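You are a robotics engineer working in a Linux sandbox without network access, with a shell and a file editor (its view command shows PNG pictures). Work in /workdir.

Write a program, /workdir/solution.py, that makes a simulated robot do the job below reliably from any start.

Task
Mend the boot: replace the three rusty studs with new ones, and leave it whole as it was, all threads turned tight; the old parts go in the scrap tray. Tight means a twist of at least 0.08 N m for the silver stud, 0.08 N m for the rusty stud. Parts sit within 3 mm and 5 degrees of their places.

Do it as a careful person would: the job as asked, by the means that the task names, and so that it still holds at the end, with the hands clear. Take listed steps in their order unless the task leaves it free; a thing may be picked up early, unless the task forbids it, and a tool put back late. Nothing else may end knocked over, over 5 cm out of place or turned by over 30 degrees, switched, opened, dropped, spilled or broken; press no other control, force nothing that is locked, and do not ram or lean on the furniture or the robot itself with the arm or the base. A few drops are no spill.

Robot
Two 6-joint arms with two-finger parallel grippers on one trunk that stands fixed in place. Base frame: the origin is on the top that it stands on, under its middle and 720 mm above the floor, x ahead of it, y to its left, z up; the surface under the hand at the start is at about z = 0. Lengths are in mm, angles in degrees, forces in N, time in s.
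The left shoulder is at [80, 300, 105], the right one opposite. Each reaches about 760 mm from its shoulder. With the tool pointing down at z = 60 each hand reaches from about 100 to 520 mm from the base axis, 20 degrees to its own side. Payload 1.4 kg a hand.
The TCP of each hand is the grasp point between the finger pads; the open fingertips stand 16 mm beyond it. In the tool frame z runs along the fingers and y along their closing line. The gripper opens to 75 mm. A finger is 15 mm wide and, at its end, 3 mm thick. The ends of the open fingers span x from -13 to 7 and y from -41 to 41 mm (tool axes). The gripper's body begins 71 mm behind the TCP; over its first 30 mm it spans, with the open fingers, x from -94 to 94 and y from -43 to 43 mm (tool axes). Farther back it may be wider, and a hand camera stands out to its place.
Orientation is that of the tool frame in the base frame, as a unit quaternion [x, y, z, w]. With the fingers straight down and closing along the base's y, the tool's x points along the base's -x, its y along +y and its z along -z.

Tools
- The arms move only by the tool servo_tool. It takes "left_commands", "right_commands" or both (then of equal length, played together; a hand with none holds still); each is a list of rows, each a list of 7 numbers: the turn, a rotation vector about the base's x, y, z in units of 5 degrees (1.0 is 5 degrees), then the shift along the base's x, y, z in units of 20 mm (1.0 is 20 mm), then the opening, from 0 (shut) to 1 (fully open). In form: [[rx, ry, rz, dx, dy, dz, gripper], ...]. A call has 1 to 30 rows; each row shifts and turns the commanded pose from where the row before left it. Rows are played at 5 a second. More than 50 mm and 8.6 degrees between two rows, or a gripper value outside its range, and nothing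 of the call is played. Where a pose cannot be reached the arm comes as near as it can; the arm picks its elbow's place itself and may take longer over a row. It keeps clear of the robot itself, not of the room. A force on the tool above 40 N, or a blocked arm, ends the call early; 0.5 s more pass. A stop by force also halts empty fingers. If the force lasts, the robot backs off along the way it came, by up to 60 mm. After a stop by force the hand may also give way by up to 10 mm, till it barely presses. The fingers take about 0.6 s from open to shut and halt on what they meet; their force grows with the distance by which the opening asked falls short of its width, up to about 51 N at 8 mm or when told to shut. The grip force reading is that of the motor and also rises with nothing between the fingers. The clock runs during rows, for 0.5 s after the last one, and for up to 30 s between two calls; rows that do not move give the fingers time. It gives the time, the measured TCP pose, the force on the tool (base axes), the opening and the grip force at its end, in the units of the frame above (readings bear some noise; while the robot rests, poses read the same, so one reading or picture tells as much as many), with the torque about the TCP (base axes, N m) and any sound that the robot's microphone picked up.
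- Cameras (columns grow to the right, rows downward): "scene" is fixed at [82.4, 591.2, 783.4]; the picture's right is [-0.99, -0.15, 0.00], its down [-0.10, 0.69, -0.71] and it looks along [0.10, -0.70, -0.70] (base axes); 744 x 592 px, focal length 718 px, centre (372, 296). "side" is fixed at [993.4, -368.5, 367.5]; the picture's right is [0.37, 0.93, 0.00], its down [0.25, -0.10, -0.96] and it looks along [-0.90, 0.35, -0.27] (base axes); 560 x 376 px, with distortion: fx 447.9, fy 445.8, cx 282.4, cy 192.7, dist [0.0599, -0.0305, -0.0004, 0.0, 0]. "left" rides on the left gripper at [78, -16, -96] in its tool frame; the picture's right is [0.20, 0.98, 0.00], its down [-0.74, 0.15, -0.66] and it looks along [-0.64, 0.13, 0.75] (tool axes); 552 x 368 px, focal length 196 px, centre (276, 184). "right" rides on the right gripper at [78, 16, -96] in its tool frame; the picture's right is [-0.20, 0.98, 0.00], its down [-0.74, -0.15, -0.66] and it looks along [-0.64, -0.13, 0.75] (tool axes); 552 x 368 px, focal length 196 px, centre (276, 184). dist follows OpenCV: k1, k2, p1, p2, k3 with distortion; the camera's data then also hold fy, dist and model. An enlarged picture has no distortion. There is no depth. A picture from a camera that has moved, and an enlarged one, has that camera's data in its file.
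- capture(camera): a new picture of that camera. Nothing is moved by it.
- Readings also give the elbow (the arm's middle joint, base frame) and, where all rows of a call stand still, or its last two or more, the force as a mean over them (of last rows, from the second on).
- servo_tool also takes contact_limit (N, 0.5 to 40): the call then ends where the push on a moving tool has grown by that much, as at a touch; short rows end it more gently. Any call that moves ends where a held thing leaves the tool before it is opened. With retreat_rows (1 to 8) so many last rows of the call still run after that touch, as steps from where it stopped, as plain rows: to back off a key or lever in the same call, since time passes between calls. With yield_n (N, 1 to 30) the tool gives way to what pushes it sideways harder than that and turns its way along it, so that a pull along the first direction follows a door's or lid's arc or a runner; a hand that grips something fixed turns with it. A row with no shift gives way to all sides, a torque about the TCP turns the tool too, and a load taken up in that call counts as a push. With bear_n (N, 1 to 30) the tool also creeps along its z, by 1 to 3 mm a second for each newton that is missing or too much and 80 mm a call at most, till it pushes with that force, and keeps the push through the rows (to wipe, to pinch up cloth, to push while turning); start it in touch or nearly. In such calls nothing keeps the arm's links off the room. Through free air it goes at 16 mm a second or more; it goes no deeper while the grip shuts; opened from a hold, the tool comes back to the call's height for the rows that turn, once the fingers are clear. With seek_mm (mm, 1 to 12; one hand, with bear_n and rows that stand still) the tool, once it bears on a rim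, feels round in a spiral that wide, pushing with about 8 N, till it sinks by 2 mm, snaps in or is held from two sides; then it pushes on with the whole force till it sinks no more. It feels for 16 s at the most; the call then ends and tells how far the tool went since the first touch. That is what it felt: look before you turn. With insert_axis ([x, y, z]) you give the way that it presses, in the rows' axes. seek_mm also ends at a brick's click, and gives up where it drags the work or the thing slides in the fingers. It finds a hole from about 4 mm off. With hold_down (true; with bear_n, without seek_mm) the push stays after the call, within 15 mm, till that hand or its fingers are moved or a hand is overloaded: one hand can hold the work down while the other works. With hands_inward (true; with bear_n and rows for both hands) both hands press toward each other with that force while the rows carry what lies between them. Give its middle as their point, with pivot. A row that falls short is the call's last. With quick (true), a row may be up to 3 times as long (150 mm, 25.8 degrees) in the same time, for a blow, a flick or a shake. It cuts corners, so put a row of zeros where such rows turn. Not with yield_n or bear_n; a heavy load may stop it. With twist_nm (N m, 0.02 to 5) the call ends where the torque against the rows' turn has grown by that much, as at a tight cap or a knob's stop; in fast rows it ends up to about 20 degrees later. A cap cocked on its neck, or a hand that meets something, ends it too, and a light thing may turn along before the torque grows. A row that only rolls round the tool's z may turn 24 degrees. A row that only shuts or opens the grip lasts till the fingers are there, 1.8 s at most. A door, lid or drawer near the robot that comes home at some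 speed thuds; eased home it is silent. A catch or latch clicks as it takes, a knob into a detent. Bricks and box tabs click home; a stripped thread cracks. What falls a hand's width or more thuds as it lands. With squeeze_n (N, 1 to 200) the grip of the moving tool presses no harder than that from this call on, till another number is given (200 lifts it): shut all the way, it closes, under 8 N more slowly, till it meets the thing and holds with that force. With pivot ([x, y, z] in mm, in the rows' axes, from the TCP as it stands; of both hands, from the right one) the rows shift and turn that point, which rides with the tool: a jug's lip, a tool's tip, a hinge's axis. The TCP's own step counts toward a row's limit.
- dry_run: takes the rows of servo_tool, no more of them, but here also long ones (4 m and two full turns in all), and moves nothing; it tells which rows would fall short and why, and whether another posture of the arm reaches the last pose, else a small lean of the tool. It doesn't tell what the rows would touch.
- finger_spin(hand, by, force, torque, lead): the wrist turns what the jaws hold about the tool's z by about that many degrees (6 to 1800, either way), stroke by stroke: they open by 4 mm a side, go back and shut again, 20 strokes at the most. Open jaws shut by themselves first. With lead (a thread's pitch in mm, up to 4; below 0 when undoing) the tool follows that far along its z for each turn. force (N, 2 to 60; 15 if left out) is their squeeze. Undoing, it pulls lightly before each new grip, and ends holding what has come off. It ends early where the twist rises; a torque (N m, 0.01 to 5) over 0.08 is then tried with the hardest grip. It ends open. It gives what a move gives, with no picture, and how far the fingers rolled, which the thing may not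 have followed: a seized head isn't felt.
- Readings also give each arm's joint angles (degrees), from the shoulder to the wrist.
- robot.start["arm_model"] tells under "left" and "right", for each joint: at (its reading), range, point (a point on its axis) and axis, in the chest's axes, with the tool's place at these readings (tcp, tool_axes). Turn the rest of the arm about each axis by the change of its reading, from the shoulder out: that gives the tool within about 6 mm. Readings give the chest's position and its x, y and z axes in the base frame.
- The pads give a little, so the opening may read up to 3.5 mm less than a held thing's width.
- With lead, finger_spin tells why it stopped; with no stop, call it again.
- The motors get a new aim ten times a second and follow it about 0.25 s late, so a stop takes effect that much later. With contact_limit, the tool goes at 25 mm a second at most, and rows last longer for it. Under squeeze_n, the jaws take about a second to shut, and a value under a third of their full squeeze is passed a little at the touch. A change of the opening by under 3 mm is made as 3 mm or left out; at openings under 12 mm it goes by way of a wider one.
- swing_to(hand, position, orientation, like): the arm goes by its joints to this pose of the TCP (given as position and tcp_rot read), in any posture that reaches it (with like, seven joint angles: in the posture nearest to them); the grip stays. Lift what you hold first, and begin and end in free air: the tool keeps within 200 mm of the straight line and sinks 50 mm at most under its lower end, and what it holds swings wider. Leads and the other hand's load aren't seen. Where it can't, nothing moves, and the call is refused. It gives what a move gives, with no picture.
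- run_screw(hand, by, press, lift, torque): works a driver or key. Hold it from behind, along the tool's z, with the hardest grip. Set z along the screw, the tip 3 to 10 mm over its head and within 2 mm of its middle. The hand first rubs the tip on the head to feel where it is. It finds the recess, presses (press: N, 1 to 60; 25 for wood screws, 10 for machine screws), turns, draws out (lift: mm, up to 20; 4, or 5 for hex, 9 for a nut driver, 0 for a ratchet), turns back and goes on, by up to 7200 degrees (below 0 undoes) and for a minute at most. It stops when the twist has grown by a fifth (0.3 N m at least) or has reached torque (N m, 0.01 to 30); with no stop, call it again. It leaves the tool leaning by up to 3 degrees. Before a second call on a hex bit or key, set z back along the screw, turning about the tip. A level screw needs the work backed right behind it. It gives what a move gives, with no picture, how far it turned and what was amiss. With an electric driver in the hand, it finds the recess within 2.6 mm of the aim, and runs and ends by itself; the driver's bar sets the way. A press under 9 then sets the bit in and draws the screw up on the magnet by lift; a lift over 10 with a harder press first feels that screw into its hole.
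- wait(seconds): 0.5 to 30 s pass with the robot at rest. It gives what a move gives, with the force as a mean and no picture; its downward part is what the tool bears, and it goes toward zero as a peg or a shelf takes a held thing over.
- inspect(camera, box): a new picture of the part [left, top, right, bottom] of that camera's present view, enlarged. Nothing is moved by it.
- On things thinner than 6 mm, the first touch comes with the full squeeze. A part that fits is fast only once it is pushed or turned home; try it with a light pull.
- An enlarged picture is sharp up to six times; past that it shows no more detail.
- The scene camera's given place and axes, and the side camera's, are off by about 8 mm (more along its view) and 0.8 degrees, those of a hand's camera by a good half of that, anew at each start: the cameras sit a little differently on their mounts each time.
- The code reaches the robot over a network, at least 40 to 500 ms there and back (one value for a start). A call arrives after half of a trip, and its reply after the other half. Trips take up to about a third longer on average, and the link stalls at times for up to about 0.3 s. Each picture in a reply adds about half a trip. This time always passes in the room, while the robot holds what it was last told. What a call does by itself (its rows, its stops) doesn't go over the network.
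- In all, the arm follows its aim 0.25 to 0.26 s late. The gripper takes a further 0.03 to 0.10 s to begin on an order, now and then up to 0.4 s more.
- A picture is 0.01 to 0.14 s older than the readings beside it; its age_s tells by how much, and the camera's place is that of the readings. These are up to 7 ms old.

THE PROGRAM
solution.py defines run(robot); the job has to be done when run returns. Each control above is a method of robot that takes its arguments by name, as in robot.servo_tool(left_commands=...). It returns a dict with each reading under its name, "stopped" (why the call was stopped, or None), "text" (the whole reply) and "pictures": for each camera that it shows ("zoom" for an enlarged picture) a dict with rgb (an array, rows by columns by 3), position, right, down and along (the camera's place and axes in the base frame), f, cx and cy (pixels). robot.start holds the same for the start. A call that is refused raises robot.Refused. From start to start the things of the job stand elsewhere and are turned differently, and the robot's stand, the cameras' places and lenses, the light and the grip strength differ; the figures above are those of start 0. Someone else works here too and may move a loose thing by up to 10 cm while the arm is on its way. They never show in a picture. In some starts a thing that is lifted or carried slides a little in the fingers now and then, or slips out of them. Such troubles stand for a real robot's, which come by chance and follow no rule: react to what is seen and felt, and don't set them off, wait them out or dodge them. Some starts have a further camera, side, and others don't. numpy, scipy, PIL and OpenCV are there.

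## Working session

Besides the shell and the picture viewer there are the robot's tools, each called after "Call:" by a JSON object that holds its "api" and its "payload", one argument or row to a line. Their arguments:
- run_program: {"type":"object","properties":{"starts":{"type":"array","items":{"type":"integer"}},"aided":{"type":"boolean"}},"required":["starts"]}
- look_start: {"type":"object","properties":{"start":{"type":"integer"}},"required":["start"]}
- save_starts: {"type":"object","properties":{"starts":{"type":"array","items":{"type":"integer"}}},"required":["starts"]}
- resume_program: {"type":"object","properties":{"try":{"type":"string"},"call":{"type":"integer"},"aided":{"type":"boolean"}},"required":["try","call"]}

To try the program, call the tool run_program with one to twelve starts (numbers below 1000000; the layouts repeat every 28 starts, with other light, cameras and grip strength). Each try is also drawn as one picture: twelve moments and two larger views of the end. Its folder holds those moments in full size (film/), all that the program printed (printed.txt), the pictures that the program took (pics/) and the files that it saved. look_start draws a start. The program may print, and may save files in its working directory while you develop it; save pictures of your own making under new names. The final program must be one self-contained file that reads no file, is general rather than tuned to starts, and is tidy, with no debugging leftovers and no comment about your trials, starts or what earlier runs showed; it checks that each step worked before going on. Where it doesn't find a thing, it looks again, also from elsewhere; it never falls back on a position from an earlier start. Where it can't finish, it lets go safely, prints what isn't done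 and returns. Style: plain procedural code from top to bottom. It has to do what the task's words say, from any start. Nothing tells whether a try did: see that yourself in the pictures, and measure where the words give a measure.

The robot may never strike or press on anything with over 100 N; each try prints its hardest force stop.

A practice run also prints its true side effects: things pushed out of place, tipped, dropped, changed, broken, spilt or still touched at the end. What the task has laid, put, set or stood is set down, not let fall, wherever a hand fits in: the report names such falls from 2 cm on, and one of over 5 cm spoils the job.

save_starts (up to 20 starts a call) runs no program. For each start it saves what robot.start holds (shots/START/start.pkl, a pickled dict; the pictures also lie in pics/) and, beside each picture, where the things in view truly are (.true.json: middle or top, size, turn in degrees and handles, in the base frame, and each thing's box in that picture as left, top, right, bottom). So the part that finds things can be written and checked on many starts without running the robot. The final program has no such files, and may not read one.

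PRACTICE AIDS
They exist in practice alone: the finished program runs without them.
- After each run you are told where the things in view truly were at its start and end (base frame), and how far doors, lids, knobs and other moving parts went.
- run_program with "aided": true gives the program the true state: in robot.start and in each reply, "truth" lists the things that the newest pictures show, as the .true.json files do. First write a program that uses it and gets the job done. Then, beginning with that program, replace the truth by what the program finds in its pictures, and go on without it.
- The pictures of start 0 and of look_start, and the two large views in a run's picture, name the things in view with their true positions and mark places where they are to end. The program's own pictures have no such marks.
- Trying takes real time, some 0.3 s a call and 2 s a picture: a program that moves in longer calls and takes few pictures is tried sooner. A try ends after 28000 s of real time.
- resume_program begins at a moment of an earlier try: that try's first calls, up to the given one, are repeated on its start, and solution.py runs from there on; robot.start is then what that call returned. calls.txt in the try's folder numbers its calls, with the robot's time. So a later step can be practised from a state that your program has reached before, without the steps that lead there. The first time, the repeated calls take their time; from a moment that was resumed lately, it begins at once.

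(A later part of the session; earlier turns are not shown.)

Call:
{"api": "run_program", "payload": {
  "starts": [2,8,9,10,12,15,16,21,23,26],
  "aided": true
}}

```text
start 2: the program ran to its end; ended at 41 s after 37 calls; force stops 0; side effects: none; picture: runs/019_start2/film.png
truly, at the start (base frame, mm): football boot middle [199.0, 50.0, 57.0], turned -98.0 degrees; silver stud middle [302.0, -332.0, 17.0], turned -89.0 degrees; silver stud middle [234.0, 144.0, 120.0], turned -98.0 degrees; silver stud middle [165.0, 30.0, 120.0], turned -98.0 degrees; silver stud middle [244.0, -159.0, 10.0], turned -19.0 degrees; silver stud middle [215.0, -288.0, 9.0], turned -132.0 degrees; silver stud middle [212.0, -35.0, 120.0], turned -98.0 degrees; rusty stud middle [192.0, 150.0, 120.0], turned -98.0 degrees; rusty stud middle [225.0, 21.0, 120.0], turned -98.0 degrees; rusty stud middle [161.0, -27.0, 120.0], turned -98.0 degrees; scrap tray top [387.0, -178.0, 12.0], turned 40.0 degrees; black right sandal middle [416.0, 360.0, 40.0], turned 136.0 degrees; pale blue toothbrush middle [415.0, 191.0, 7.0], turned 95.0 degrees; stud board middle [334.0, -263.0, 9.0], turned -87.0 degrees; scrap tray middle [387.0, -178.0, 19.0], turned 40.0 degrees; cream brush cup middle [310.0, -470.0, 48.0], turned -90.0 degrees
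truly, at the end (base frame, mm): football boot middle [199.0, 50.0, 57.0], turned -98.0 degrees; silver stud middle [302.0, -332.0, 17.0], turned -89.0 degrees; silver stud middle [234.0, 144.0, 120.0], turned -98.0 degrees; silver stud middle [165.0, 30.0, 120.0], turned -98.0 degrees; silver stud middle [244.0, -159.0, 10.0], turned -19.0 degrees; silver stud middle [215.0, -288.0, 9.0], turned -132.0 degrees; silver stud middle [212.0, -35.0, 120.0], turned -98.0 degrees; rusty stud middle [192.0, 150.0, 120.0], turned -98.0 degrees; rusty stud middle [225.0, 21.0, 120.0], turned -98.0 degrees; rusty stud middle [161.0, -27.0, 120.0], turned -98.0 degrees; scrap tray top [387.0, -178.0, 12.0], turned 40.0 degrees; black right sandal middle [416.0, 360.0, 40.0], turned 136.0 degrees; stud board middle [334.0, -263.0, 9.0], turned -87.0 degrees; pale blue toothbrush middle [415.0, 191.0, 7.0], turned 95.0 degrees; scrap tray middle [387.0, -178.0, 19.0], turned 40.0 degrees; cream brush cup middle [310.0, -470.0, 48.0], turned -90.0 degrees
truly, parts that move: steel pump dish slides from 0 (shut) to 6 (open) mm: -0 at the start, -0 to -0 on the way, -0 at the end

start 8: the program ran to its end; ended at 46 s after 37 calls; force stops 0; side effects: none; picture: runs/019_start8/film.png
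truly, at the start (base frame, mm): football boot middle [236.0, 24.0, 57.0], turned -44.0 degrees; silver stud middle [214.0, -301.0, 10.0], turned 153.0 degrees; silver stud middle [180.0, 108.0, 120.0], turned -44.0 degrees; silver stud middle [232.0, -14.0, 120.0], turned -44.0 degrees; silver stud middle [211.0, -349.0, 9.0], turned -140.0 degrees; silver stud middle [227.0, -389.0, 9.0], turned 34.0 degrees; silver stud middle [312.0, -14.0, 120.0], turned -44.0 degrees; rusty stud middle [150.0, 78.0, 120.0], turned -44.0 degrees; rusty stud middle [274.0, 29.0, 120.0], turned -44.0 degrees; rusty stud middle [276.0, -51.0, 120.0], turned -44.0 degrees; scrap tray top [375.0, -255.0, 12.0], turned -90.0 degrees; scrap tray middle [375.0, -255.0, 19.0], turned -90.0 degrees; black right sandal middle [416.0, 360.0, 40.0], turned 136.0 degrees; stud board middle [335.0, -255.0, 9.0], turned -90.0 degrees; pale blue toothbrush middle [415.0, 191.0, 7.0], turned 95.0 degrees; cream brush cup middle [310.0, -470.0, 48.0], turned -90.0 degrees
truly, at the end (base frame, mm): football boot middle [236.0, 24.0, 57.0], turned -44.0 degrees; silver stud middle [214.0, -301.0, 10.0], turned 153.0 degrees; silver stud middle [180.0, 108.0, 120.0], turned -44.0 degrees; silver stud middle [232.0, -14.0, 120.0], turned -44.0 degrees; silver stud middle [211.0, -349.0, 9.0], turned -140.0 degrees; silver stud middle [227.0, -389.0, 9.0], turned 34.0 degrees; silver stud middle [312.0, -14.0, 120.0], turned -44.0 degrees; rusty stud middle [150.0, 78.0, 120.0], turned -44.0 degrees; rusty stud middle [274.0, 29.0, 120.0], turned -44.0 degrees; rusty stud middle [276.0, -51.0, 120.0], turned -44.0 degrees; scrap tray top [375.0, -255.0, 12.0], turned -90.0 degrees; cream brush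 cup middle [310.0, -470.0, 48.0], turned -90.0 degrees; black right sandal middle [416.0, 360.0, 40.0], turned 136.0 degrees; pale blue toothbrush middle [415.0, 191.0, 7.0], turned 95.0 degrees; stud board middle [335.0, -255.0, 9.0], turned -90.0 degrees; scrap tray middle [375.0, -255.0, 19.0], turned -90.0 degrees
truly, parts that move: steel pump dish slides from 0 (shut) to 6 (open) mm: -0 at the start, -0 to -0 on the way, -0 at the end

start 9: the program ran to its end; ended at 38 s after 37 calls; force stops 0; side effects: brush cup tipped; brush cup was pushed out of place; picture: runs/019_start9/film.png
truly, at the start (base frame, mm): football boot middle [223.0, 47.0, 57.0], turned -81.0 degrees; silver stud middle [307.0, -102.0, 9.0], turned -96.0 degrees; silver stud middle [229.0, 147.0, 120.0], turned -81.0 degrees; silver stud middle [198.0, 18.0, 120.0], turned -81.0 degrees; silver stud middle [235.0, -109.0, 9.0], turned -121.0 degrees; silver stud middle [280.0, -387.0, 9.0], turned -4.0 degrees; silver stud middle [262.0, -29.0, 120.0], turned -81.0 degrees; rusty stud middle [186.0, 140.0, 120.0], turned -81.0 degrees; rusty stud middle [257.0, 28.0, 120.0], turned -81.0 degrees; rusty stud middle [211.0, -38.0, 120.0], turned -81.0 degrees; scrap tray top [412.0, -237.0, 12.0], turned -97.0 degrees; black right sandal middle [416.0, 360.0, 40.0], turned 136.0 degrees; scrap tray middle [412.0, -237.0, 19.0], turned -97.0 degrees; stud board middle [373.0, -232.0, 9.0], turned -97.0 degrees; pale blue toothbrush middle [415.0, 191.0, 7.0], turned 95.0 degrees; cream brush cup middle [310.0, -470.0, 48.0], turned -90.0 degrees
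truly, at the end (base frame, mm): football boot middle [224.0, 47.0, 57.0], turned -80.0 degrees; silver stud middle [307.0, -102.0, 9.0], turned -96.0 degrees; silver stud middle [228.0, 148.0, 120.0], turned -80.0 degrees; silver stud middle [198.0, 17.0, 120.0], turned -80.0 degrees; silver stud middle [235.0, -109.0, 9.0], turned -121.0 degrees; silver stud middle [280.0, -387.0, 9.0], turned -4.0 degrees; silver stud middle [263.0, -29.0, 120.0], turned -80.0 degrees; rusty stud middle [185.0, 140.0, 120.0], turned -80.0 degrees; rusty stud middle [257.0, 28.0, 120.0], turned -80.0 degrees; rusty stud middle [212.0, -38.0, 120.0], turned -80.0 degrees; scrap tray top [412.0, -237.0, 12.0], turned -97.0 degrees; black right sandal middle [416.0, 360.0, 40.0], turned 136.0 degrees; cream brush cup middle [257.0, -504.0, 35.0], turned -155.0 degrees; pale blue toothbrush middle [415.0, 191.0, 7.0], turned 95.0 degrees; stud board middle [373.0, -232.0, 9.0], turned -97.0 degrees; scrap tray middle [412.0, -237.0, 19.0], turned -97.0 degrees
truly, parts that move: steel pump dish slides from 0 (shut) to 6 (open) mm: -0 at the start, -0 to -0 on the way, -0 at the end

start 10: the program ran to its end; ended at 34 s after 37 calls; force stops 0; side effects: none; picture: runs/019_start10/film.png
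truly, at the start (base frame, mm): football boot middle [194.0, 32.0, 57.0], turned -69.0 degrees; silver stud middle [190.0, -395.0, 9.0], turned -66.0 degrees; silver stud middle [179.0, 132.0, 120.0], turned -69.0 degrees; silver stud middle [175.0, -2.0, 120.0], turned -69.0 degrees; silver stud middle [213.0, -152.0, 17.0], turned -88.0 degrees; silver stud middle [310.0, -107.0, 9.0], turned -2.0 degrees; silver stud middle [247.0, -35.0, 120.0], turned -69.0 degrees; rusty stud middle [139.0, 116.0, 120.0], turned -69.0 degrees; rusty stud middle [231.0, 20.0, 120.0], turned -69.0 degrees; rusty stud middle [199.0, -53.0, 120.0], turned -69.0 degrees; scrap tray top [327.0, -253.0, 12.0], turned -95.0 degrees; black right sandal middle [366.0, 360.0, 40.0], turned 136.0 degrees; scrap tray middle [327.0, -253.0, 19.0], turned -95.0 degrees; pale blue toothbrush middle [365.0, 191.0, 7.0], turned 95.0 degrees; black sandal sole middle [503.0, -286.0, 15.0], turned -91.0 degrees; stud board middle [288.0, -250.0, 9.0], turned -95.0 degrees
truly, at the end (base frame, mm): football boot middle [194.0, 32.0, 57.0], turned -69.0 degrees; silver stud middle [190.0, -395.0, 9.0], turned -66.0 degrees; silver stud middle [179.0, 132.0, 120.0], turned -69.0 degrees; silver stud middle [175.0, -2.0, 120.0], turned -69.0 degrees; silver stud middle [213.0, -152.0, 17.0], turned -88.0 degrees; silver stud middle [310.0, -107.0, 9.0], turned -2.0 degrees; silver stud middle [247.0, -35.0, 120.0], turned -69.0 degrees; rusty stud middle [139.0, 116.0, 120.0], turned -69.0 degrees; rusty stud middle [231.0, 20.0, 120.0], turned -69.0 degrees; rusty stud middle [199.0, -53.0, 120.0], turned -69.0 degrees; scrap tray top [327.0, -253.0, 12.0], turned -95.0 degrees; black right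 sandal middle [366.0, 360.0, 40.0], turned 136.0 degrees; pale blue toothbrush middle [365.0, 191.0, 7.0], turned 95.0 degrees; white wipe middle [425.0, 9.0, 30.0], its own corners [[420.0, 87.0, 26.0], [358.0, -55.0, 2.0], [472.0, -79.0, 0.0], [444.0, 81.0, 24.0]], 58% lying open; scrap tray middle [327.0, -253.0, 19.0], turned -95.0 degrees; stud board middle [288.0, -250.0, 9.0], turned -95.0 degrees
truly, parts that move: steel pump dish slides from 0 (shut) to 6 (open) mm: -0 at the start, -0 to -0 on the way, -0 at the end

start 12: the program ran to its end; ended at 33 s after 37 calls; force stops 0; side effects: none; picture: runs/019_start12/film.png
truly, at the start (base frame, mm): football boot middle [306.0, 18.0, 57.0], turned -89.0 degrees; silver stud middle [432.0, -180.0, 10.0], turned 4.0 degrees; silver stud middle [326.0, 116.0, 120.0], turned -89.0 degrees; silver stud middle [276.0, -7.0, 120.0], turned -89.0 degrees; silver stud middle [207.0, -200.0, 9.0], turned -16.0 degrees; silver stud middle [223.0, -329.0, 9.0], turned -136.0 degrees; silver stud middle [333.0, -63.0, 120.0], turned -89.0 degrees; rusty stud middle [283.0, 116.0, 120.0], turned -89.0 degrees; rusty stud middle [336.0, -6.0, 120.0], turned -89.0 degrees; rusty stud middle [281.0, -64.0, 120.0], turned -89.0 degrees; scrap tray top [426.0, -294.0, 12.0], turned -99.0 degrees; scrap tray middle [426.0, -294.0, 19.0], turned -99.0 degrees; stud board middle [386.0, -288.0, 9.0], turned -99.0 degrees; black right sandal middle [416.0, 360.0, 40.0], turned 136.0 degrees; pale blue toothbrush middle [415.0, 191.0, 7.0], turned 95.0 degrees; cream brush cup middle [310.0, -470.0, 48.0], turned -90.0 degrees
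truly, at the end (base frame, mm): football boot middle [306.0, 18.0, 57.0], turned -89.0 degrees; silver stud middle [432.0, -180.0, 10.0], turned 4.0 degrees; silver stud middle [326.0, 116.0, 120.0], turned -89.0 degrees; silver stud middle [276.0, -7.0, 120.0], turned -89.0 degrees; silver stud middle [207.0, -200.0, 9.0], turned -16.0 degrees; silver stud middle [223.0, -329.0, 9.0], turned -136.0 degrees; silver stud middle [333.0, -63.0, 120.0], turned -89.0 degrees; rusty stud middle [283.0, 116.0, 120.0], turned -89.0 degrees; rusty stud middle [336.0, -6.0, 120.0], turned -89.0 degrees; rusty stud middle [281.0, -64.0, 120.0], turned -89.0 degrees; scrap tray top [426.0, -294.0, 12.0], turned -99.0 degrees; black right sandal middle [416.0, 360.0, 40.0], turned 136.0 degrees; pale blue toothbrush middle [415.0, 191.0, 7.0], turned 95.0 degrees; stud board middle [386.0, -288.0, 9.0], turned -99.0 degrees; cream brush cup middle [310.0, -470.0, 48.0], turned -90.0 degrees; scrap tray middle [426.0, -294.0, 19.0], turned -99.0 degrees
truly, parts that move: steel pump dish slides from 0 (shut) to 6 (open) mm: -0 at the start, -0 to -0 on the way, -0 at the end

start 15: the program ran to its end; ended at 31 s after 37 calls; force stops 0; side effects: none; picture: runs/019_start15/film.png
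truly, at the start (base frame, mm): football boot middle [177.0, 43.0, 57.0], turned -76.0 degrees; silver stud middle [206.0, -227.0, 9.0], turned -99.0 degrees; silver stud middle [173.0, 143.0, 120.0], turned -76.0 degrees; silver stud middle [154.0, 11.0, 120.0], turned -76.0 degrees; silver stud middle [244.0, -170.0, 17.0], turned 69.0 degrees; silver stud middle [220.0, -139.0, 9.0], turned 62.0 degrees; silver stud middle [222.0, -30.0, 120.0], turned -76.0 degrees; rusty stud middle [132.0, 133.0, 120.0], turned -76.0 degrees; rusty stud middle [212.0, 26.0, 120.0], turned -76.0 degrees; rusty stud middle [172.0, -43.0, 120.0], turned -76.0 degrees; scrap tray top [367.0, -178.0, 12.0], turned -13.0 degrees; black right sandal middle [416.0, 360.0, 40.0], turned 136.0 degrees; stud board middle [335.0, -255.0, 9.0], turned -90.0 degrees; pale blue toothbrush middle [415.0, 191.0, 7.0], turned 95.0 degrees; scrap tray middle [367.0, -178.0, 19.0], turned -13.0 degrees; black sandal sole middle [567.0, -230.0, 15.0], turned -72.0 degrees
truly, at the end (base frame, mm): football boot middle [177.0, 43.0, 57.0], turned -76.0 degrees; silver stud middle [206.0, -227.0, 9.0], turned -99.0 degrees; silver stud middle [173.0, 143.0, 120.0], turned -76.0 degrees; silver stud middle [154.0, 11.0, 120.0], turned -76.0 degrees; silver stud middle [244.0, -170.0, 17.0], turned 69.0 degrees; silver stud middle [220.0, -139.0, 9.0], turned 62.0 degrees; silver stud middle [222.0, -30.0, 120.0], turned -76.0 degrees; rusty stud middle [132.0, 133.0, 120.0], turned -76.0 degrees; rusty stud middle [212.0, 26.0, 120.0], turned -76.0 degrees; rusty stud middle [172.0, -43.0, 120.0], turned -76.0 degrees; scrap tray top [367.0, -178.0, 12.0], turned -13.0 degrees; black right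 sandal middle [416.0, 360.0, 40.0], turned 136.0 degrees; pale blue toothbrush middle [415.0, 191.0, 7.0], turned 95.0 degrees; scrap tray middle [367.0, -178.0, 19.0], turned -13.0 degrees; stud board middle [335.0, -255.0, 9.0], turned -90.0 degrees; yellow hand brush middle [520.0, 162.0, 12.0], turned -73.0 degrees
truly, parts that move: steel pump dish slides from 0 (shut) to 6 (open) mm: -0 at the start, -0 to -0 on the way, -0 at the end

start 16: the program ran to its end; ended at 34 s after 37 calls; force stops 0; side effects: none; picture: runs/019_start16/film.png
truly, at the start (base frame, mm): football boot middle [182.0, 17.0, 57.0], turned -81.0 degrees; silver stud middle [285.0, -200.0, 9.0], turned -120.0 degrees; silver stud middle [187.0, 118.0, 120.0], turned -81.0 degrees; silver stud middle [156.0, -12.0, 120.0], turned -81.0 degrees; silver stud middle [247.0, -428.0, 17.0], turned 95.0 degrees; silver stud middle [321.0, -474.0, 9.0], turned -112.0 degrees; silver stud middle [221.0, -59.0, 120.0], turned -81.0 degrees; rusty stud middle [145.0, 111.0, 120.0], turned -81.0 degrees; rusty stud middle [216.0, -2.0, 120.0], turned -81.0 degrees; rusty stud middle [170.0, -68.0, 120.0], turned -81.0 degrees; scrap tray top [399.0, -307.0, 12.0], turned -164.0 degrees; black right sandal middle [416.0, 260.0, 40.0], turned 136.0 degrees; scrap tray middle [399.0, -307.0, 19.0], turned -164.0 degrees; stud board middle [350.0, -356.0, 9.0], turned -88.0 degrees; cotton swab middle [568.0, 389.0, 27.0], turned -74.0 degrees; pale blue toothbrush middle [415.0, 91.0, 7.0], turned 95.0 degrees
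truly, at the end (base frame, mm): football boot middle [182.0, 17.0, 57.0], turned -81.0 degrees; silver stud middle [285.0, -200.0, 9.0], turned -120.0 degrees; silver stud middle [187.0, 118.0, 120.0], turned -81.0 degrees; silver stud middle [156.0, -12.0, 120.0], turned -81.0 degrees; silver stud middle [247.0, -428.0, 17.0], turned 95.0 degrees; silver stud middle [321.0, -474.0, 9.0], turned -112.0 degrees; silver stud middle [221.0, -59.0, 120.0], turned -81.0 degrees; rusty stud middle [145.0, 111.0, 120.0], turned -81.0 degrees; rusty stud middle [216.0, -2.0, 120.0], turned -81.0 degrees; rusty stud middle [170.0, -68.0, 120.0], turned -81.0 degrees; scrap tray top [399.0, -307.0, 12.0], turned -164.0 degrees; black right sandal middle [416.0, 260.0, 40.0], turned 136.0 degrees; cream brush cup middle [310.0, -570.0, 48.0], turned -90.0 degrees; stud board middle [350.0, -356.0, 9.0], turned -88.0 degrees; scrap tray middle [399.0, -307.0, 19.0], turned -164.0 degrees; sponge middle [450.0, -610.0, 16.0]

start 21: the program ran to its end; ended at 36 s after 37 calls; force stops 0; side effects: none; picture: runs/019_start21/film.png
truly, at the start (base frame, mm): football boot middle [145.0, 48.0, 57.0], turned -78.0 degrees; silver stud middle [234.0, -168.0, 9.0], turned -152.0 degrees; silver stud middle [145.0, 149.0, 120.0], turned -78.0 degrees; silver stud middle [121.0, 18.0, 120.0], turned -78.0 degrees; silver stud middle [331.0, -122.0, 9.0], turned 104.0 degrees; silver stud middle [327.0, -151.0, 9.0], turned 100.0 degrees; silver stud middle [187.0, -26.0, 120.0], turned -78.0 degrees; rusty stud middle [103.0, 140.0, 120.0], turned -78.0 degrees; rusty stud middle [179.0, 31.0, 120.0], turned -78.0 degrees; rusty stud middle [136.0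, -37.0, 120.0], turned -78.0 degrees; scrap tray top [399.0, -255.0, 12.0], turned 79.0 degrees; scrap tray middle [399.0, -255.0, 19.0], turned 79.0 degrees; black right sandal middle [416.0, 360.0, 40.0], turned 136.0 degrees; stud board middle [374.0, -272.0, 9.0], turned -88.0 degrees; pale blue toothbrush middle [415.0, 191.0, 7.0], turned 95.0 degrees; cream brush cup middle [310.0, -470.0, 48.0], turned -90.0 degrees
truly, at the end (base frame, mm): football boot middle [145.0, 48.0, 57.0], turned -78.0 degrees; silver stud middle [234.0, -168.0, 9.0], turned -152.0 degrees; silver stud middle [145.0, 149.0, 120.0], turned -78.0 degrees; silver stud middle [121.0, 18.0, 120.0], turned -78.0 degrees; silver stud middle [331.0, -122.0, 9.0], turned 104.0 degrees; silver stud middle [327.0, -151.0, 9.0], turned 100.0 degrees; silver stud middle [187.0, -26.0, 120.0], turned -78.0 degrees; rusty stud middle [103.0, 140.0, 120.0], turned -78.0 degrees; rusty stud middle [179.0, 31.0, 120.0], turned -78.0 degrees; rusty stud middle [136.0, -37.0, 120.0], turned -78.0 degrees; scrap tray top [399.0, -255.0, 12.0], turned 79.0 degrees; black right sandal middle [416.0, 360.0, 40.0], turned 136.0 degrees; pale blue toothbrush middle [415.0, 191.0, 7.0], turned 95.0 degrees; scrap tray middle [399.0, -255.0, 19.0], turned 79.0 degrees; stud board middle [374.0, -272.0, 9.0], turned -88.0 degrees; yellow hand brush middle [520.0, 162.0, 12.0], turned -73.0 degrees
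truly, parts that move: steel pump dish slides from 0 (shut) to 6 (open) mm: -0 at the start, -0 to -0 on the way, -0 at the end

start 23: the program ran to its end; ended at 45 s after 37 calls; force stops 0; side effects: none; picture: runs/019_start23/film.png
truly, at the start (base frame, mm): football boot middle [176.0, 22.0, 57.0], turned -67.0 degrees; silver stud middle [209.0, -191.0, 9.0], turned 103.0 degrees; silver stud middle [157.0, 121.0, 120.0], turned -67.0 degrees; silver stud middle [158.0, -13.0, 120.0], turned -67.0 degrees; silver stud middle [254.0, -410.0, 9.0], turned -10.0 degrees; silver stud middle [383.0, -113.0, 9.0], turned 15.0 degrees; silver stud middle [233.0, -43.0, 120.0], turned -67.0 degrees; rusty stud middle [117.0, 103.0, 120.0], turned -67.0 degrees; rusty stud middle [213.0, 11.0, 120.0], turned -67.0 degrees; rusty stud middle [185.0, -63.0, 120.0], turned -67.0 degrees; scrap tray top [372.0, -271.0, 12.0], turned -91.0 degrees; scrap tray middle [372.0, -271.0, 19.0], turned -91.0 degrees; black right sandal middle [416.0, 360.0, 40.0], turned 136.0 degrees; stud board middle [332.0, -270.0, 9.0], turned -91.0 degrees; pale blue toothbrush middle [415.0, 191.0, 7.0], turned 95.0 degrees; cream brush cup middle [310.0, -470.0, 48.0], turned -90.0 degrees
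truly, at the end (base frame, mm): football boot middle [176.0, 22.0, 57.0], turned -67.0 degrees; silver stud middle [209.0, -191.0, 9.0], turned 103.0 degrees; silver stud middle [157.0, 121.0, 120.0], turned -67.0 degrees; silver stud middle [158.0, -13.0, 120.0], turned -67.0 degrees; silver stud middle [254.0, -410.0, 9.0], turned -10.0 degrees; silver stud middle [383.0, -113.0, 9.0], turned 15.0 degrees; silver stud middle [233.0, -43.0, 120.0], turned -67.0 degrees; rusty stud middle [117.0, 103.0, 120.0], turned -67.0 degrees; rusty stud middle [213.0, 11.0, 120.0], turned -67.0 degrees; rusty stud middle [185.0, -63.0, 120.0], turned -67.0 degrees; scrap tray top [372.0, -271.0, 12.0], turned -91.0 degrees; black right sandal middle [416.0, 360.0, 40.0], turned 136.0 degrees; pale blue toothbrush middle [415.0, 191.0, 7.0], turned 95.0 degrees; white wipe middle [475.0, 9.0, 30.0], its own corners [[470.0, 87.0, 26.0], [408.0, -55.0, 2.0], [522.0, -79.0, 0.0], [494.0, 81.0, 24.0]], 58% lying open; scrap tray middle [372.0, -271.0, 19.0], turned -91.0 degrees; stud board middle [332.0, -270.0, 9.0], turned -91.0 degrees
truly, parts that move: steel pump dish slides from 0 (shut) to 6 (open) mm: -0 at the start, -0 to -0 on the way, -0 at the end

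start 26: the program ran to its end; ended at 31 s after 37 calls; force stops 0; side effects: none; picture: runs/019_start26/film.png
truly, at the start (base frame, mm): football boot middle [176.0, -52.0, 57.0], turned -81.0 degrees; silver stud middle [348.0, -313.0, 9.0], turned 12.0 degrees; silver stud middle [182.0, 49.0, 120.0], turned -81.0 degrees; silver stud middle [151.0, -81.0, 120.0], turned -81.0 degrees; silver stud middle [205.0, -386.0, 9.0], turned 2.0 degrees; silver stud middle [214.0, -506.0, 9.0], turned -166.0 degrees; silver stud middle [215.0, -128.0, 120.0], turned -81.0 degrees; rusty stud middle [140.0, 42.0, 120.0], turned -81.0 degrees; rusty stud middle [210.0, -71.0, 120.0], turned -81.0 degrees; rusty stud middle [164.0, -136.0, 120.0], turned -81.0 degrees; scrap tray top [375.0, -455.0, 12.0], turned -90.0 degrees; white wipe middle [475.0, -191.0, 30.0], its own corners [[470.0, -113.0, 26.0], [408.0, -255.0, 2.0], [522.0, -279.0, 0.0], [494.0, -119.0, 24.0]], 58% lying open; black right sandal middle [416.0, 160.0, 40.0], turned 136.0 degrees; cotton swab middle [565.0, 296.0, 23.0], turned -99.0 degrees; cotton swab middle [568.0, 289.0, 27.0], turned -74.0 degrees; scrap tray middle [375.0, -455.0, 19.0], turned -90.0 degrees
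truly, at the end (base frame, mm): football boot middle [176.0, -52.0, 57.0], turned -81.0 degrees; silver stud middle [348.0, -313.0, 9.0], turned 12.0 degrees; silver stud middle [182.0, 49.0, 120.0], turned -81.0 degrees; silver stud middle [151.0, -81.0, 120.0], turned -81.0 degrees; silver stud middle [205.0, -386.0, 9.0], turned 2.0 degrees; silver stud middle [214.0, -506.0, 9.0], turned -166.0 degrees; silver stud middle [215.0, -128.0, 120.0], turned -81.0 degrees; rusty stud middle [140.0, 42.0, 120.0], turned -81.0 degrees; rusty stud middle [210.0, -71.0, 120.0], turned -81.0 degrees; rusty stud middle [164.0, -136.0, 120.0], turned -81.0 degrees; scrap tray top [375.0, -455.0, 12.0], turned -90.0 degrees; stud board middle [335.0, -455.0, 9.0], turned -90.0 degrees; black right sandal middle [416.0, 160.0, 40.0], turned 136.0 degrees; scrap tray middle [375.0, -455.0, 19.0], turned -90.0 degrees; cream brush cup middle [310.0, -670.0, 48.0], turned -90.0 degrees; cotton swab middle [565.0, 296.0, 23.0], turned -99.0 degrees
```

```bash
cd /workdir; cat runs/019_start2/log.txt | cut -c1-150; grep -h "sight\|cal" runs/019_start*/log.txt | cut -c1-150; tail -qn1 runs/019_start*/log.txt
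```

```text
cal 0.8770219112803679 0.8277829729233049
None
az -35 [ 230.6 -420.3  177.4] yaw -34 z [ 0.08 -0.06] F [1.4, -0.6, 2.1] Tz 0.05 w 75.1 0.1 
None
az 5 [ 269.7 -284.3  179.1] yaw 4 z [0.11 0.01] F [-0.5, -0.4, -0.1] Tz -0.03 w 75.1 0.1 
None
az 45 [ 210.8 -148.9  178.8] yaw 45 z [0.08 0.08] F [-0.1, 0.9, 1.2] Tz -0.02 w 75.1 0.0 
None
boot [179.7  13.5 184.9] yaw 69 z [0.06 0.16] F [-0.8, -2.9, -1.0] Tz -0.01 w 75.1 0.0 
  sight 0.68 jump [  8.18 -17.39  -4.48] off [-1.55  0.5   1.19  2.12  0.33 -0.54] [ 3.08 -2.38  2.63] [-0.6   0.51  0.18] boot [197.93  50.85]
None
boot [181.9  14.4 179.7] yaw -1 z [0.01 0.04] F [-0.5, -0.1, -0.1] Tz -0.01 w 75.1 0.1 
  sight 0.7 jump [-0.97  0.87  0.95] off [-1.55  0.39  1.23  2.12  0.08 -0.6 ] [ 2.87 -1.57  2.96] [-0.82  0.02  0.33] boot [198.31  50.49]
None
stud [ 302.6 -330.2   94.8] yaw -7 z [-0. -0.] F [0.0, 0.1, 1.2] Tz -0.01 w 75.1 0.1 
None
stud [ 301.2 -330.9   78.2] yaw 1 z [0. 0.] F [0.0, -0.6, 0.2] Tz -0.03 w 75.1 0.3 
None
stud [ 244.9 -159.    90.6] yaw 37 z [-0.  0.] F [-1.3, -1.2, -0.8] Tz 0.04 w 75.1 0.1 
None
stud [ 243.7 -160.8   76.6] yaw 71 z [-0.01 -0.  ] F [1.0, 1.2, 0.8] Tz -0.03 w 75.1 0.1 
None
stud [ 219.2 -289.2   93. ] yaw 5 z [0. 0.] F [0.9, 1.1, 1.8] Tz -0.02 w 75.1 0.1 
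None
stud [ 212.6 -287.9   78.1] yaw -42 z [-0.01  0.  ] F [0.9, 1.5, 0.5] Tz 0.01 w 75.1 0.2 
63.72369074821472
cal 0.698120001637769 0.8510876009982906
  sight 0.75 jump [ 14.49 -16.77  -7.76] off [-1.11  1.12  1.23  1.77  2.52 -1.9 ] [ 4.6  -1.77  2.45] [-1.06 -0.51  0.62] boot [192.39  32.63]
  sight 0.74 jump [-1.57  0.34 -0.24] off [-1.01  0.99  1.36  1.88  2.66 -2.14] [ 3.67 -0.34  2.15] [-1.16 -0.23  0.71] boot [192.99  32.43]
cal 0.8014119421831181 0.7660951615806778
  sight 0.7 jump [ 4.52 -8.89 -4.85] off [-0.16  0.77  0.57  1.09  2.   -1.08] [1.8  0.07 2.09] [-1.12 -0.29  0.29] boot [305.36  17.99]
  sight 0.7 jump [-1.48  0.82 -0.64] off [-0.08  0.6   0.73  1.19  2.18 -1.33] [1.21 1.91 1.33] [-0.78 -0.39  0.18] boot [305.85  17.6 ]
cal 0.8576270628253685 0.7974096714456071
  sight 0.77 jump [ 2.03 -5.35 -3.46] off [-0.84  0.2   0.53  0.49  0.06  1.05] [-0.67 -0.74 -0.3 ] [-0.07  0.02 -0.49] boot [177.23  43.26]
  sight 0.75 jump [0.15 0.88 0.33] off [-0.82  0.21  0.48  0.5  -0.06  1.17] [-0.15 -0.25 -0.19] [-0.16 -0.22 -0.15] boot [177.23  42.89]
cal 0.8513011677308235 0.786082079364231
  sight 0.76 jump [-0.52 -4.31 -3.77] off [-0.7   0.08  0.57  0.25 -0.28  1.17] [-1.32 -1.05 -1.21] [ 0.15  0.04 -0.52] boot [182.46  17.37]
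  sight 0.77 jump [0.01 0.54 0.42] off [-0.7   0.08  0.53  0.25 -0.45  1.18] [-0.96 -0.87 -1.07] [ 0.19 -0.28 -0.22] boot [182.5   17.12]
cal 0.8770219112803679 0.8277829729233049
  sight 0.68 jump [  8.18 -17.39  -4.48] off [-1.55  0.5   1.19  2.12  0.33 -0.54] [ 3.08 -2.38  2.63] [-0.6   0.51  0.18] boot [197.93  50.85]
  sight 0.7 jump [-0.97  0.87  0.95] off [-1.55  0.39  1.23  2.12  0.08 -0.6 ] [ 2.87 -1.57  2.96] [-0.82  0.02  0.33] boot [198.31  50.49]
cal 0.8113783301883388 0.7913623551482591
  sight 0.72 jump [-4.09  4.31 -4.25] off [ 0.83  0.14  0.11 -0.94  0.92  0.43] [-2.76  0.07 -2.98] [ 0.34 -0.86 -0.24] boot [145.97  47.97]
  sight 0.71 jump [-0.18  0.19  0.8 ] off [ 0.78  0.16  0.05 -0.95  0.68  0.35] [-2.7  -0.11 -2.55] [ 0.14 -1.17 -0.03] boot [146.08  47.88]
cal 0.8780572129824313 0.8316998392561112
  sight 0.74 jump [  8.98 -12.73  -3.08] off [-1.36  0.43  0.83  1.4   1.01 -0.16] [ 2.34 -1.6   1.68] [-0.54 -0.01 -0.03] boot [175.18  22.57]
  sight 0.75 jump [-0.9   0.08  0.01] off [-1.33  0.35  0.9   1.47  1.01 -0.37] [ 1.79 -0.87  1.62] [-0.61  0.12  0.1 ] boot [175.54  22.49]
cal 0.8709357287744549 0.7859564995482281
  sight 0.72 jump [-4.    0.53 -0.81] off [-0.19 -0.61  0.19 -0.48 -0.13  1.47] [-3.59 -0.34 -2.19] [ 0.37 -0.46 -0.63] boot [177.26 -51.88]
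  sight 0.71 jump [1.06 0.57 1.17] off [-0.22 -0.41  0.02 -0.55 -0.54  1.64] [-2.34 -1.39 -1.31] [ 0.27 -0.82 -0.31] boot [176.98 -52.09]
cal 0.859200685357669 0.7412588596095839
  sight 0.74 jump [-6.05  8.66 -2.11] off [ 1.14 -0.09 -0.13 -1.25  0.18  0.43] [-2.98  0.73 -3.15] [ 0.44 -0.73 -0.18] boot [237.05  23.73]
  sight 0.77 jump [-0.8   0.16  0.63] off [ 1.02 -0.21 -0.09 -1.28 -0.14  0.24] [-3.52  0.96 -3.19] [ 0.33 -1.54 -0.14] boot [237.35  23.64]
cal 0.8789700206751924 0.7976174303801036
  sight 0.74 jump [  5.11 -10.07  -6.6 ] off [-0.75  0.7   0.89  1.09  0.28 -0.97] [ 2.56 -1.59  0.62] [-0.32  0.34  0.39] boot [222.1   47.57]
  sight 0.77 jump [-1.96 -0.22  0.45] off [-0.79  0.56  0.99  1.17  0.09 -1.46] [ 1.32 -0.91  0.65] [-0.15  0.35  0.33] boot [222.83  47.59]
56.81909441947937
57.093833684921265
49.07171702384949
48.74781322479248
63.72369074821472
56.62405562400818
63.24923253059387
47.78340530395508
67.2724552154541
67.87191724777222
```

```bash
cd /workdir && wc -l src/*.py dev/*.py && cat src/a_arm.py
```

```text
  230 src/a_arm.py
  154 src/b_edges.py
   63 src/c_models.py
   95 src/d_sight.py
   54 src/e_ways.py
   55 dev/ctl.py
   25 dev/e1.py
   19 dev/e10.py
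   15 dev/e11.py
   36 dev/e12.py
   35 dev/e13.py
   28 dev/e14.py
   25 dev/e15.py
   26 dev/e2.py
   31 dev/e3.py
   17 dev/e4.py
   19 dev/e5.py
   21 dev/e6.py
   17 dev/e7.py
   37 dev/e8.py
   12 dev/e9.py
   25 dev/g.py
    8 dev/h.py
  118 dev/lib.py
   16 dev/sheet.py
   16 dev/t1.py
   48 dev/t10.py
   56 dev/t11.py
   85 dev/t2.py
   36 dev/t3.py
   11 dev/t4.py
   17 dev/t5.py
   16 dev/t6.py
   30 dev/t7.py
   30 dev/t8.py
    8 dev/t9.py
  191 dev/vis.py
   16 dev/x_exp.py
   41 dev/z_dev.py
 1782 total
import cv2
import numpy as np
from scipy.spatial.transform import Rotation

STATE = {}
ARM = {'left': {}, 'right': {}}

# ---------------------------------------------------------------- geometry

UP = np.array([0.0, 0.0, 1.0])
DOWN = np.diag([-1.0, 1.0, -1.0])


def unit(v):
    v = np.asarray(v, float)
    return v / (np.linalg.norm(v) + 1e-12)


def rot(degrees):
    """Rotation matrix of a rotation vector."""
    return cv2.Rodrigues(np.radians(np.asarray(degrees, float)))[0]


def rotvec(R):
    return Rotation.from_matrix(R).as_rotvec(degrees=True)


def spin(yaw):
    return rot([0, 0, yaw])


def heading(v):
    return float(np.degrees(np.arctan2(v[1], v[0])))


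def wrap(angle, period=360):
    return (angle + period / 2) % period - period / 2


def turn_onto(a, b):
    """The least rotation that takes the direction a to b."""
    axis = np.cross(unit(a), unit(b))
    return rot(unit(axis) * np.degrees(np.arctan2(np.linalg.norm(axis), unit(a) @ unit(b))))


# ---------------------------------------------------------------- arms

JOINTS = [0, 1, 3, 4, 5, 6]
PLAY = np.array([0.28, 0.65, 0.6, 0.58, 0.47, 0.4])     # degrees by which friction makes each joint trail its aim


def call(name, **arguments):
    reply = getattr(STATE['robot'], name)(**arguments)
    if 'time' in reply:
        STATE['reading'] = reply
    return reply


def reading(hand, name):
    return STATE['reading'][f'{hand}_{name}']


def read_pose(hand):
    return np.array(reading(hand, 'position')), Rotation.from_quat(reading(hand, 'tcp_rot')).as_matrix()


def set_up_arm(hand):
    start = STATE['reading']
    model = {key: np.array(value, float) for key, value in start['arm_model'][hand].items()}
    ARM[hand].update(model=model, chest=np.array(start['chest position']), limits=model['range'][JOINTS],
                     aim=read_pose(hand), sag=np.zeros(6), opening=1.0,
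                     offsets=np.zeros(6), shift=np.zeros(3), twist=np.eye(3))


def forward(hand, q):
    """Tool pose and Jacobian (per degree) at the joint angles q."""
    model = ARM[hand]['model']
    R, t, axes, points = np.eye(3), ARM[hand]['chest'], np.zeros((6, 3)), np.zeros((6, 3))
    for i, j in enumerate(JOINTS):
        axes[i], points[i] = R @ unit(model['axis'][j]), R @ model['point'][j] + t
        T = rot(axes[i] * (q[i] - model['at'][j]))
        R, t = T @ R, T @ (t - points[i]) + points[i]
    p = R @ model['tcp'] + t
    return p, R @ model['tool_axes'].T, np.vstack([np.radians(np.cross(axes, p - points)).T, axes.T])


def inverse(hand, p, R, q):
    """Joint angles near q for a tool pose; NaN where there are none."""
    q = np.array(q, float)
    for _ in range(30):
        p_now, R_now, J = forward(hand, q)
        error = np.r_[p - p_now, rotvec(R @ R_now.T)]
        if np.abs(error).max() < 0.01:
            return q
        step = np.linalg.solve(J.T @ J + 1e-4 * np.eye(6), J.T @ error)
        q += step * min(1.0, 25 / np.abs(step).max())
    return np.full(6, np.nan)


def joints(hand):
    q = np.array(reading(hand, 'joint angles'))[JOINTS]
    fine = inverse(hand, *read_pose(hand), q)
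    return fine if np.abs(fine - q).max() < 1 else q


def tool(hand, q=None):
    """Where the tool is believed to be truly: the readings with the corrections found by sight."""
    arm = ARM[hand]
    p, R, _ = forward(hand, (joints(hand) if q is None else q) + arm['offsets'])
    return p + arm['shift'], arm['twist'] @ R


def solve(hand, p, R, near=None):
    """Joint readings at which the tool truly has this pose."""
    arm = ARM[hand]
    if near is None:
        near = [bearing(hand, p) * arm['model']['axis'][0][2], 15, 90, 60, 90, 0]
    return inverse(hand, p - arm['shift'], arm['twist'].T @ R, np.array(near) + arm['offsets']) - arm['offsets']


def leeway(hand, q):
    """Degrees left to the nearest joint limit."""
    limits = ARM[hand]['limits']
    return -np.inf if np.isnan(q).any() else min((q - limits[:, 0]).min(), (limits[:, 1] - q).min())


def bearing(hand, p):
    return heading(p - ARM[hand]['model']['point'][0])


def send(hand, aims, rest=0, **options):
    """Plays the poses in aims as rows. Returns why the robot stopped, or None."""
    arm = ARM[hand]
    aims = list(aims) + [aims[-1]] * rest
    for first in range(0, len(aims), 30):
        rows = []
        for p, R in aims[first:first + 30]:
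            row = np.r_[rotvec(R @ arm['aim'][1].T) / 5, (p - arm['aim'][0]) / 20, arm['opening']]
            rows.append(np.round(row, 5).tolist())
            arm['aim'] = p, R
        reply = call('servo_tool', **{f'{hand}_commands': rows}, **options)
        if reply['stopped'] or 'now the measured' in reply['text']:
            arm['aim'] = read_pose(hand)
        if reply['stopped']:
            return reply['stopped']
    return None


def follow(hand, path, speed=30.0, rate=7.5, free=True, share=0.9, **options):
    """Takes the joints along a path, each led by its play so that friction doesn't bend the way."""
    arm, start = ARM[hand], joints(hand)
    limits = arm['limits']
    aims, before, lead = [arm['aim']], start, np.zeros(6)
    if rate > 8:
        options['quick'] = True
    for q in path:
        lead = np.where(np.abs(q - before) > 0.04, share * PLAY * np.sign(q - before), 0.7 * lead)
        p, R, _ = forward(hand, np.clip(q + lead + arm['sag'], limits[:, 0] + 0.2, limits[:, 1] - 0.2))
        p0, R0 = aims[-1]
        turn = rotvec(R @ R0.T)
        parts = int(max(np.linalg.norm(p - p0) / (speed + 12), np.linalg.norm(turn) / (rate + 3 if rate > 8 else 8.5))) + 1
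        aims += [(p0 + (p - p0) * i / parts, rot(turn * i / parts) @ R0) for i in range(1, parts + 1)]
        before = q
    stopped = send(hand, aims[1:], **options)
    if free and not stopped:
        now = joints(hand)
        lag = inverse(hand, *arm['aim'], now) - now
        if not np.isnan(lag).any():
            moved = (np.abs(now - start) > 0.25) & (np.abs(lead) == share * PLAY)
            arm['sag'] = np.clip(np.where(moved, 0.6 * arm['sag'] + 0.4 * (lag - lead / share), arm['sag']), lag - PLAY, lag + PLAY)
    return stopped


def line(hand, p, R, speed=30.0, rate=7.0, start=None):
    """Joint path for a straight way to a pose."""
    q = joints(hand) if start is None else start
    p0, R0 = tool(hand, q)
    turn = rotvec(R @ R0.T)
    count = int(max(np.linalg.norm(p - p0) / speed, np.linalg.norm(turn) / rate)) + 1
    path = []
    for i in range(1, count + 1):
        q = solve(hand, p0 + (p - p0) * i / count, rot(turn * i / count) @ R0, q)
        if np.isnan(q).any():
            break
        path.append(q)
    return path


def move(hand, p, R, speed=30.0, rate=7.0, **options):
    path = line(hand, p, R, speed, rate)
    return follow(hand, path, speed, rate, **options) if path else 'out of reach'


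def between(hand, start, goal):
    """Joint path on which all joints move together."""
    poses = [forward(hand, start + (goal - start) * t) for t in np.linspace(0, 1, 21)]
    pace = max(max(np.linalg.norm(b[0] - a[0]) / 30, np.linalg.norm(rotvec(b[1] @ a[1].T)) / 12)
               for a, b in zip(poses, poses[1:]))
    return list(np.linspace(start, goal, int(20 * pace) + 2)[1:])


def settle(hand, p, R, point=np.zeros(3), within=0.5, tries=8, **options):
    """Brings a point of the tool (tool axes) to p, with the tool about at R. Returns the distance left."""
    for attempt in range(tries + 1):
        q = joints(hand)
        p_now, R_now = tool(hand, q)
        error = np.r_[p - p_now - R_now @ point, rotvec(R @ R_now.T)]
        if attempt == tries or (np.linalg.norm(error[:3]) < within and np.linalg.norm(error[3:]) < 1.5):
            break
        J = forward(hand, q)[2]
        J[:3] += np.radians(np.cross(J[3:].T, R_now @ point)).T
        weight = np.array([1, 1, 1, 0.25, 0.25, 0.25])
        used = np.ones(6, bool)
        for _ in range(3):
            A = J * used * weight[:, None]
            step = np.linalg.solve(A.T @ A + 0.01 * np.eye(6), A.T @ (error * weight))
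            used &= np.abs(step) > 0.07
        if not used.any():
            break
        if follow(hand, [q + 0.8 * step * used], share=0.7, **options):
            break
    return float(np.linalg.norm(error[:3]))


def grip(hand, opening, **options):
    """Sets the fingers and returns the width that they reach."""
    ARM[hand]['opening'] = opening
    send(hand, [ARM[hand]['aim']], rest=2, **options)
    return reading(hand, 'grip_width')
```

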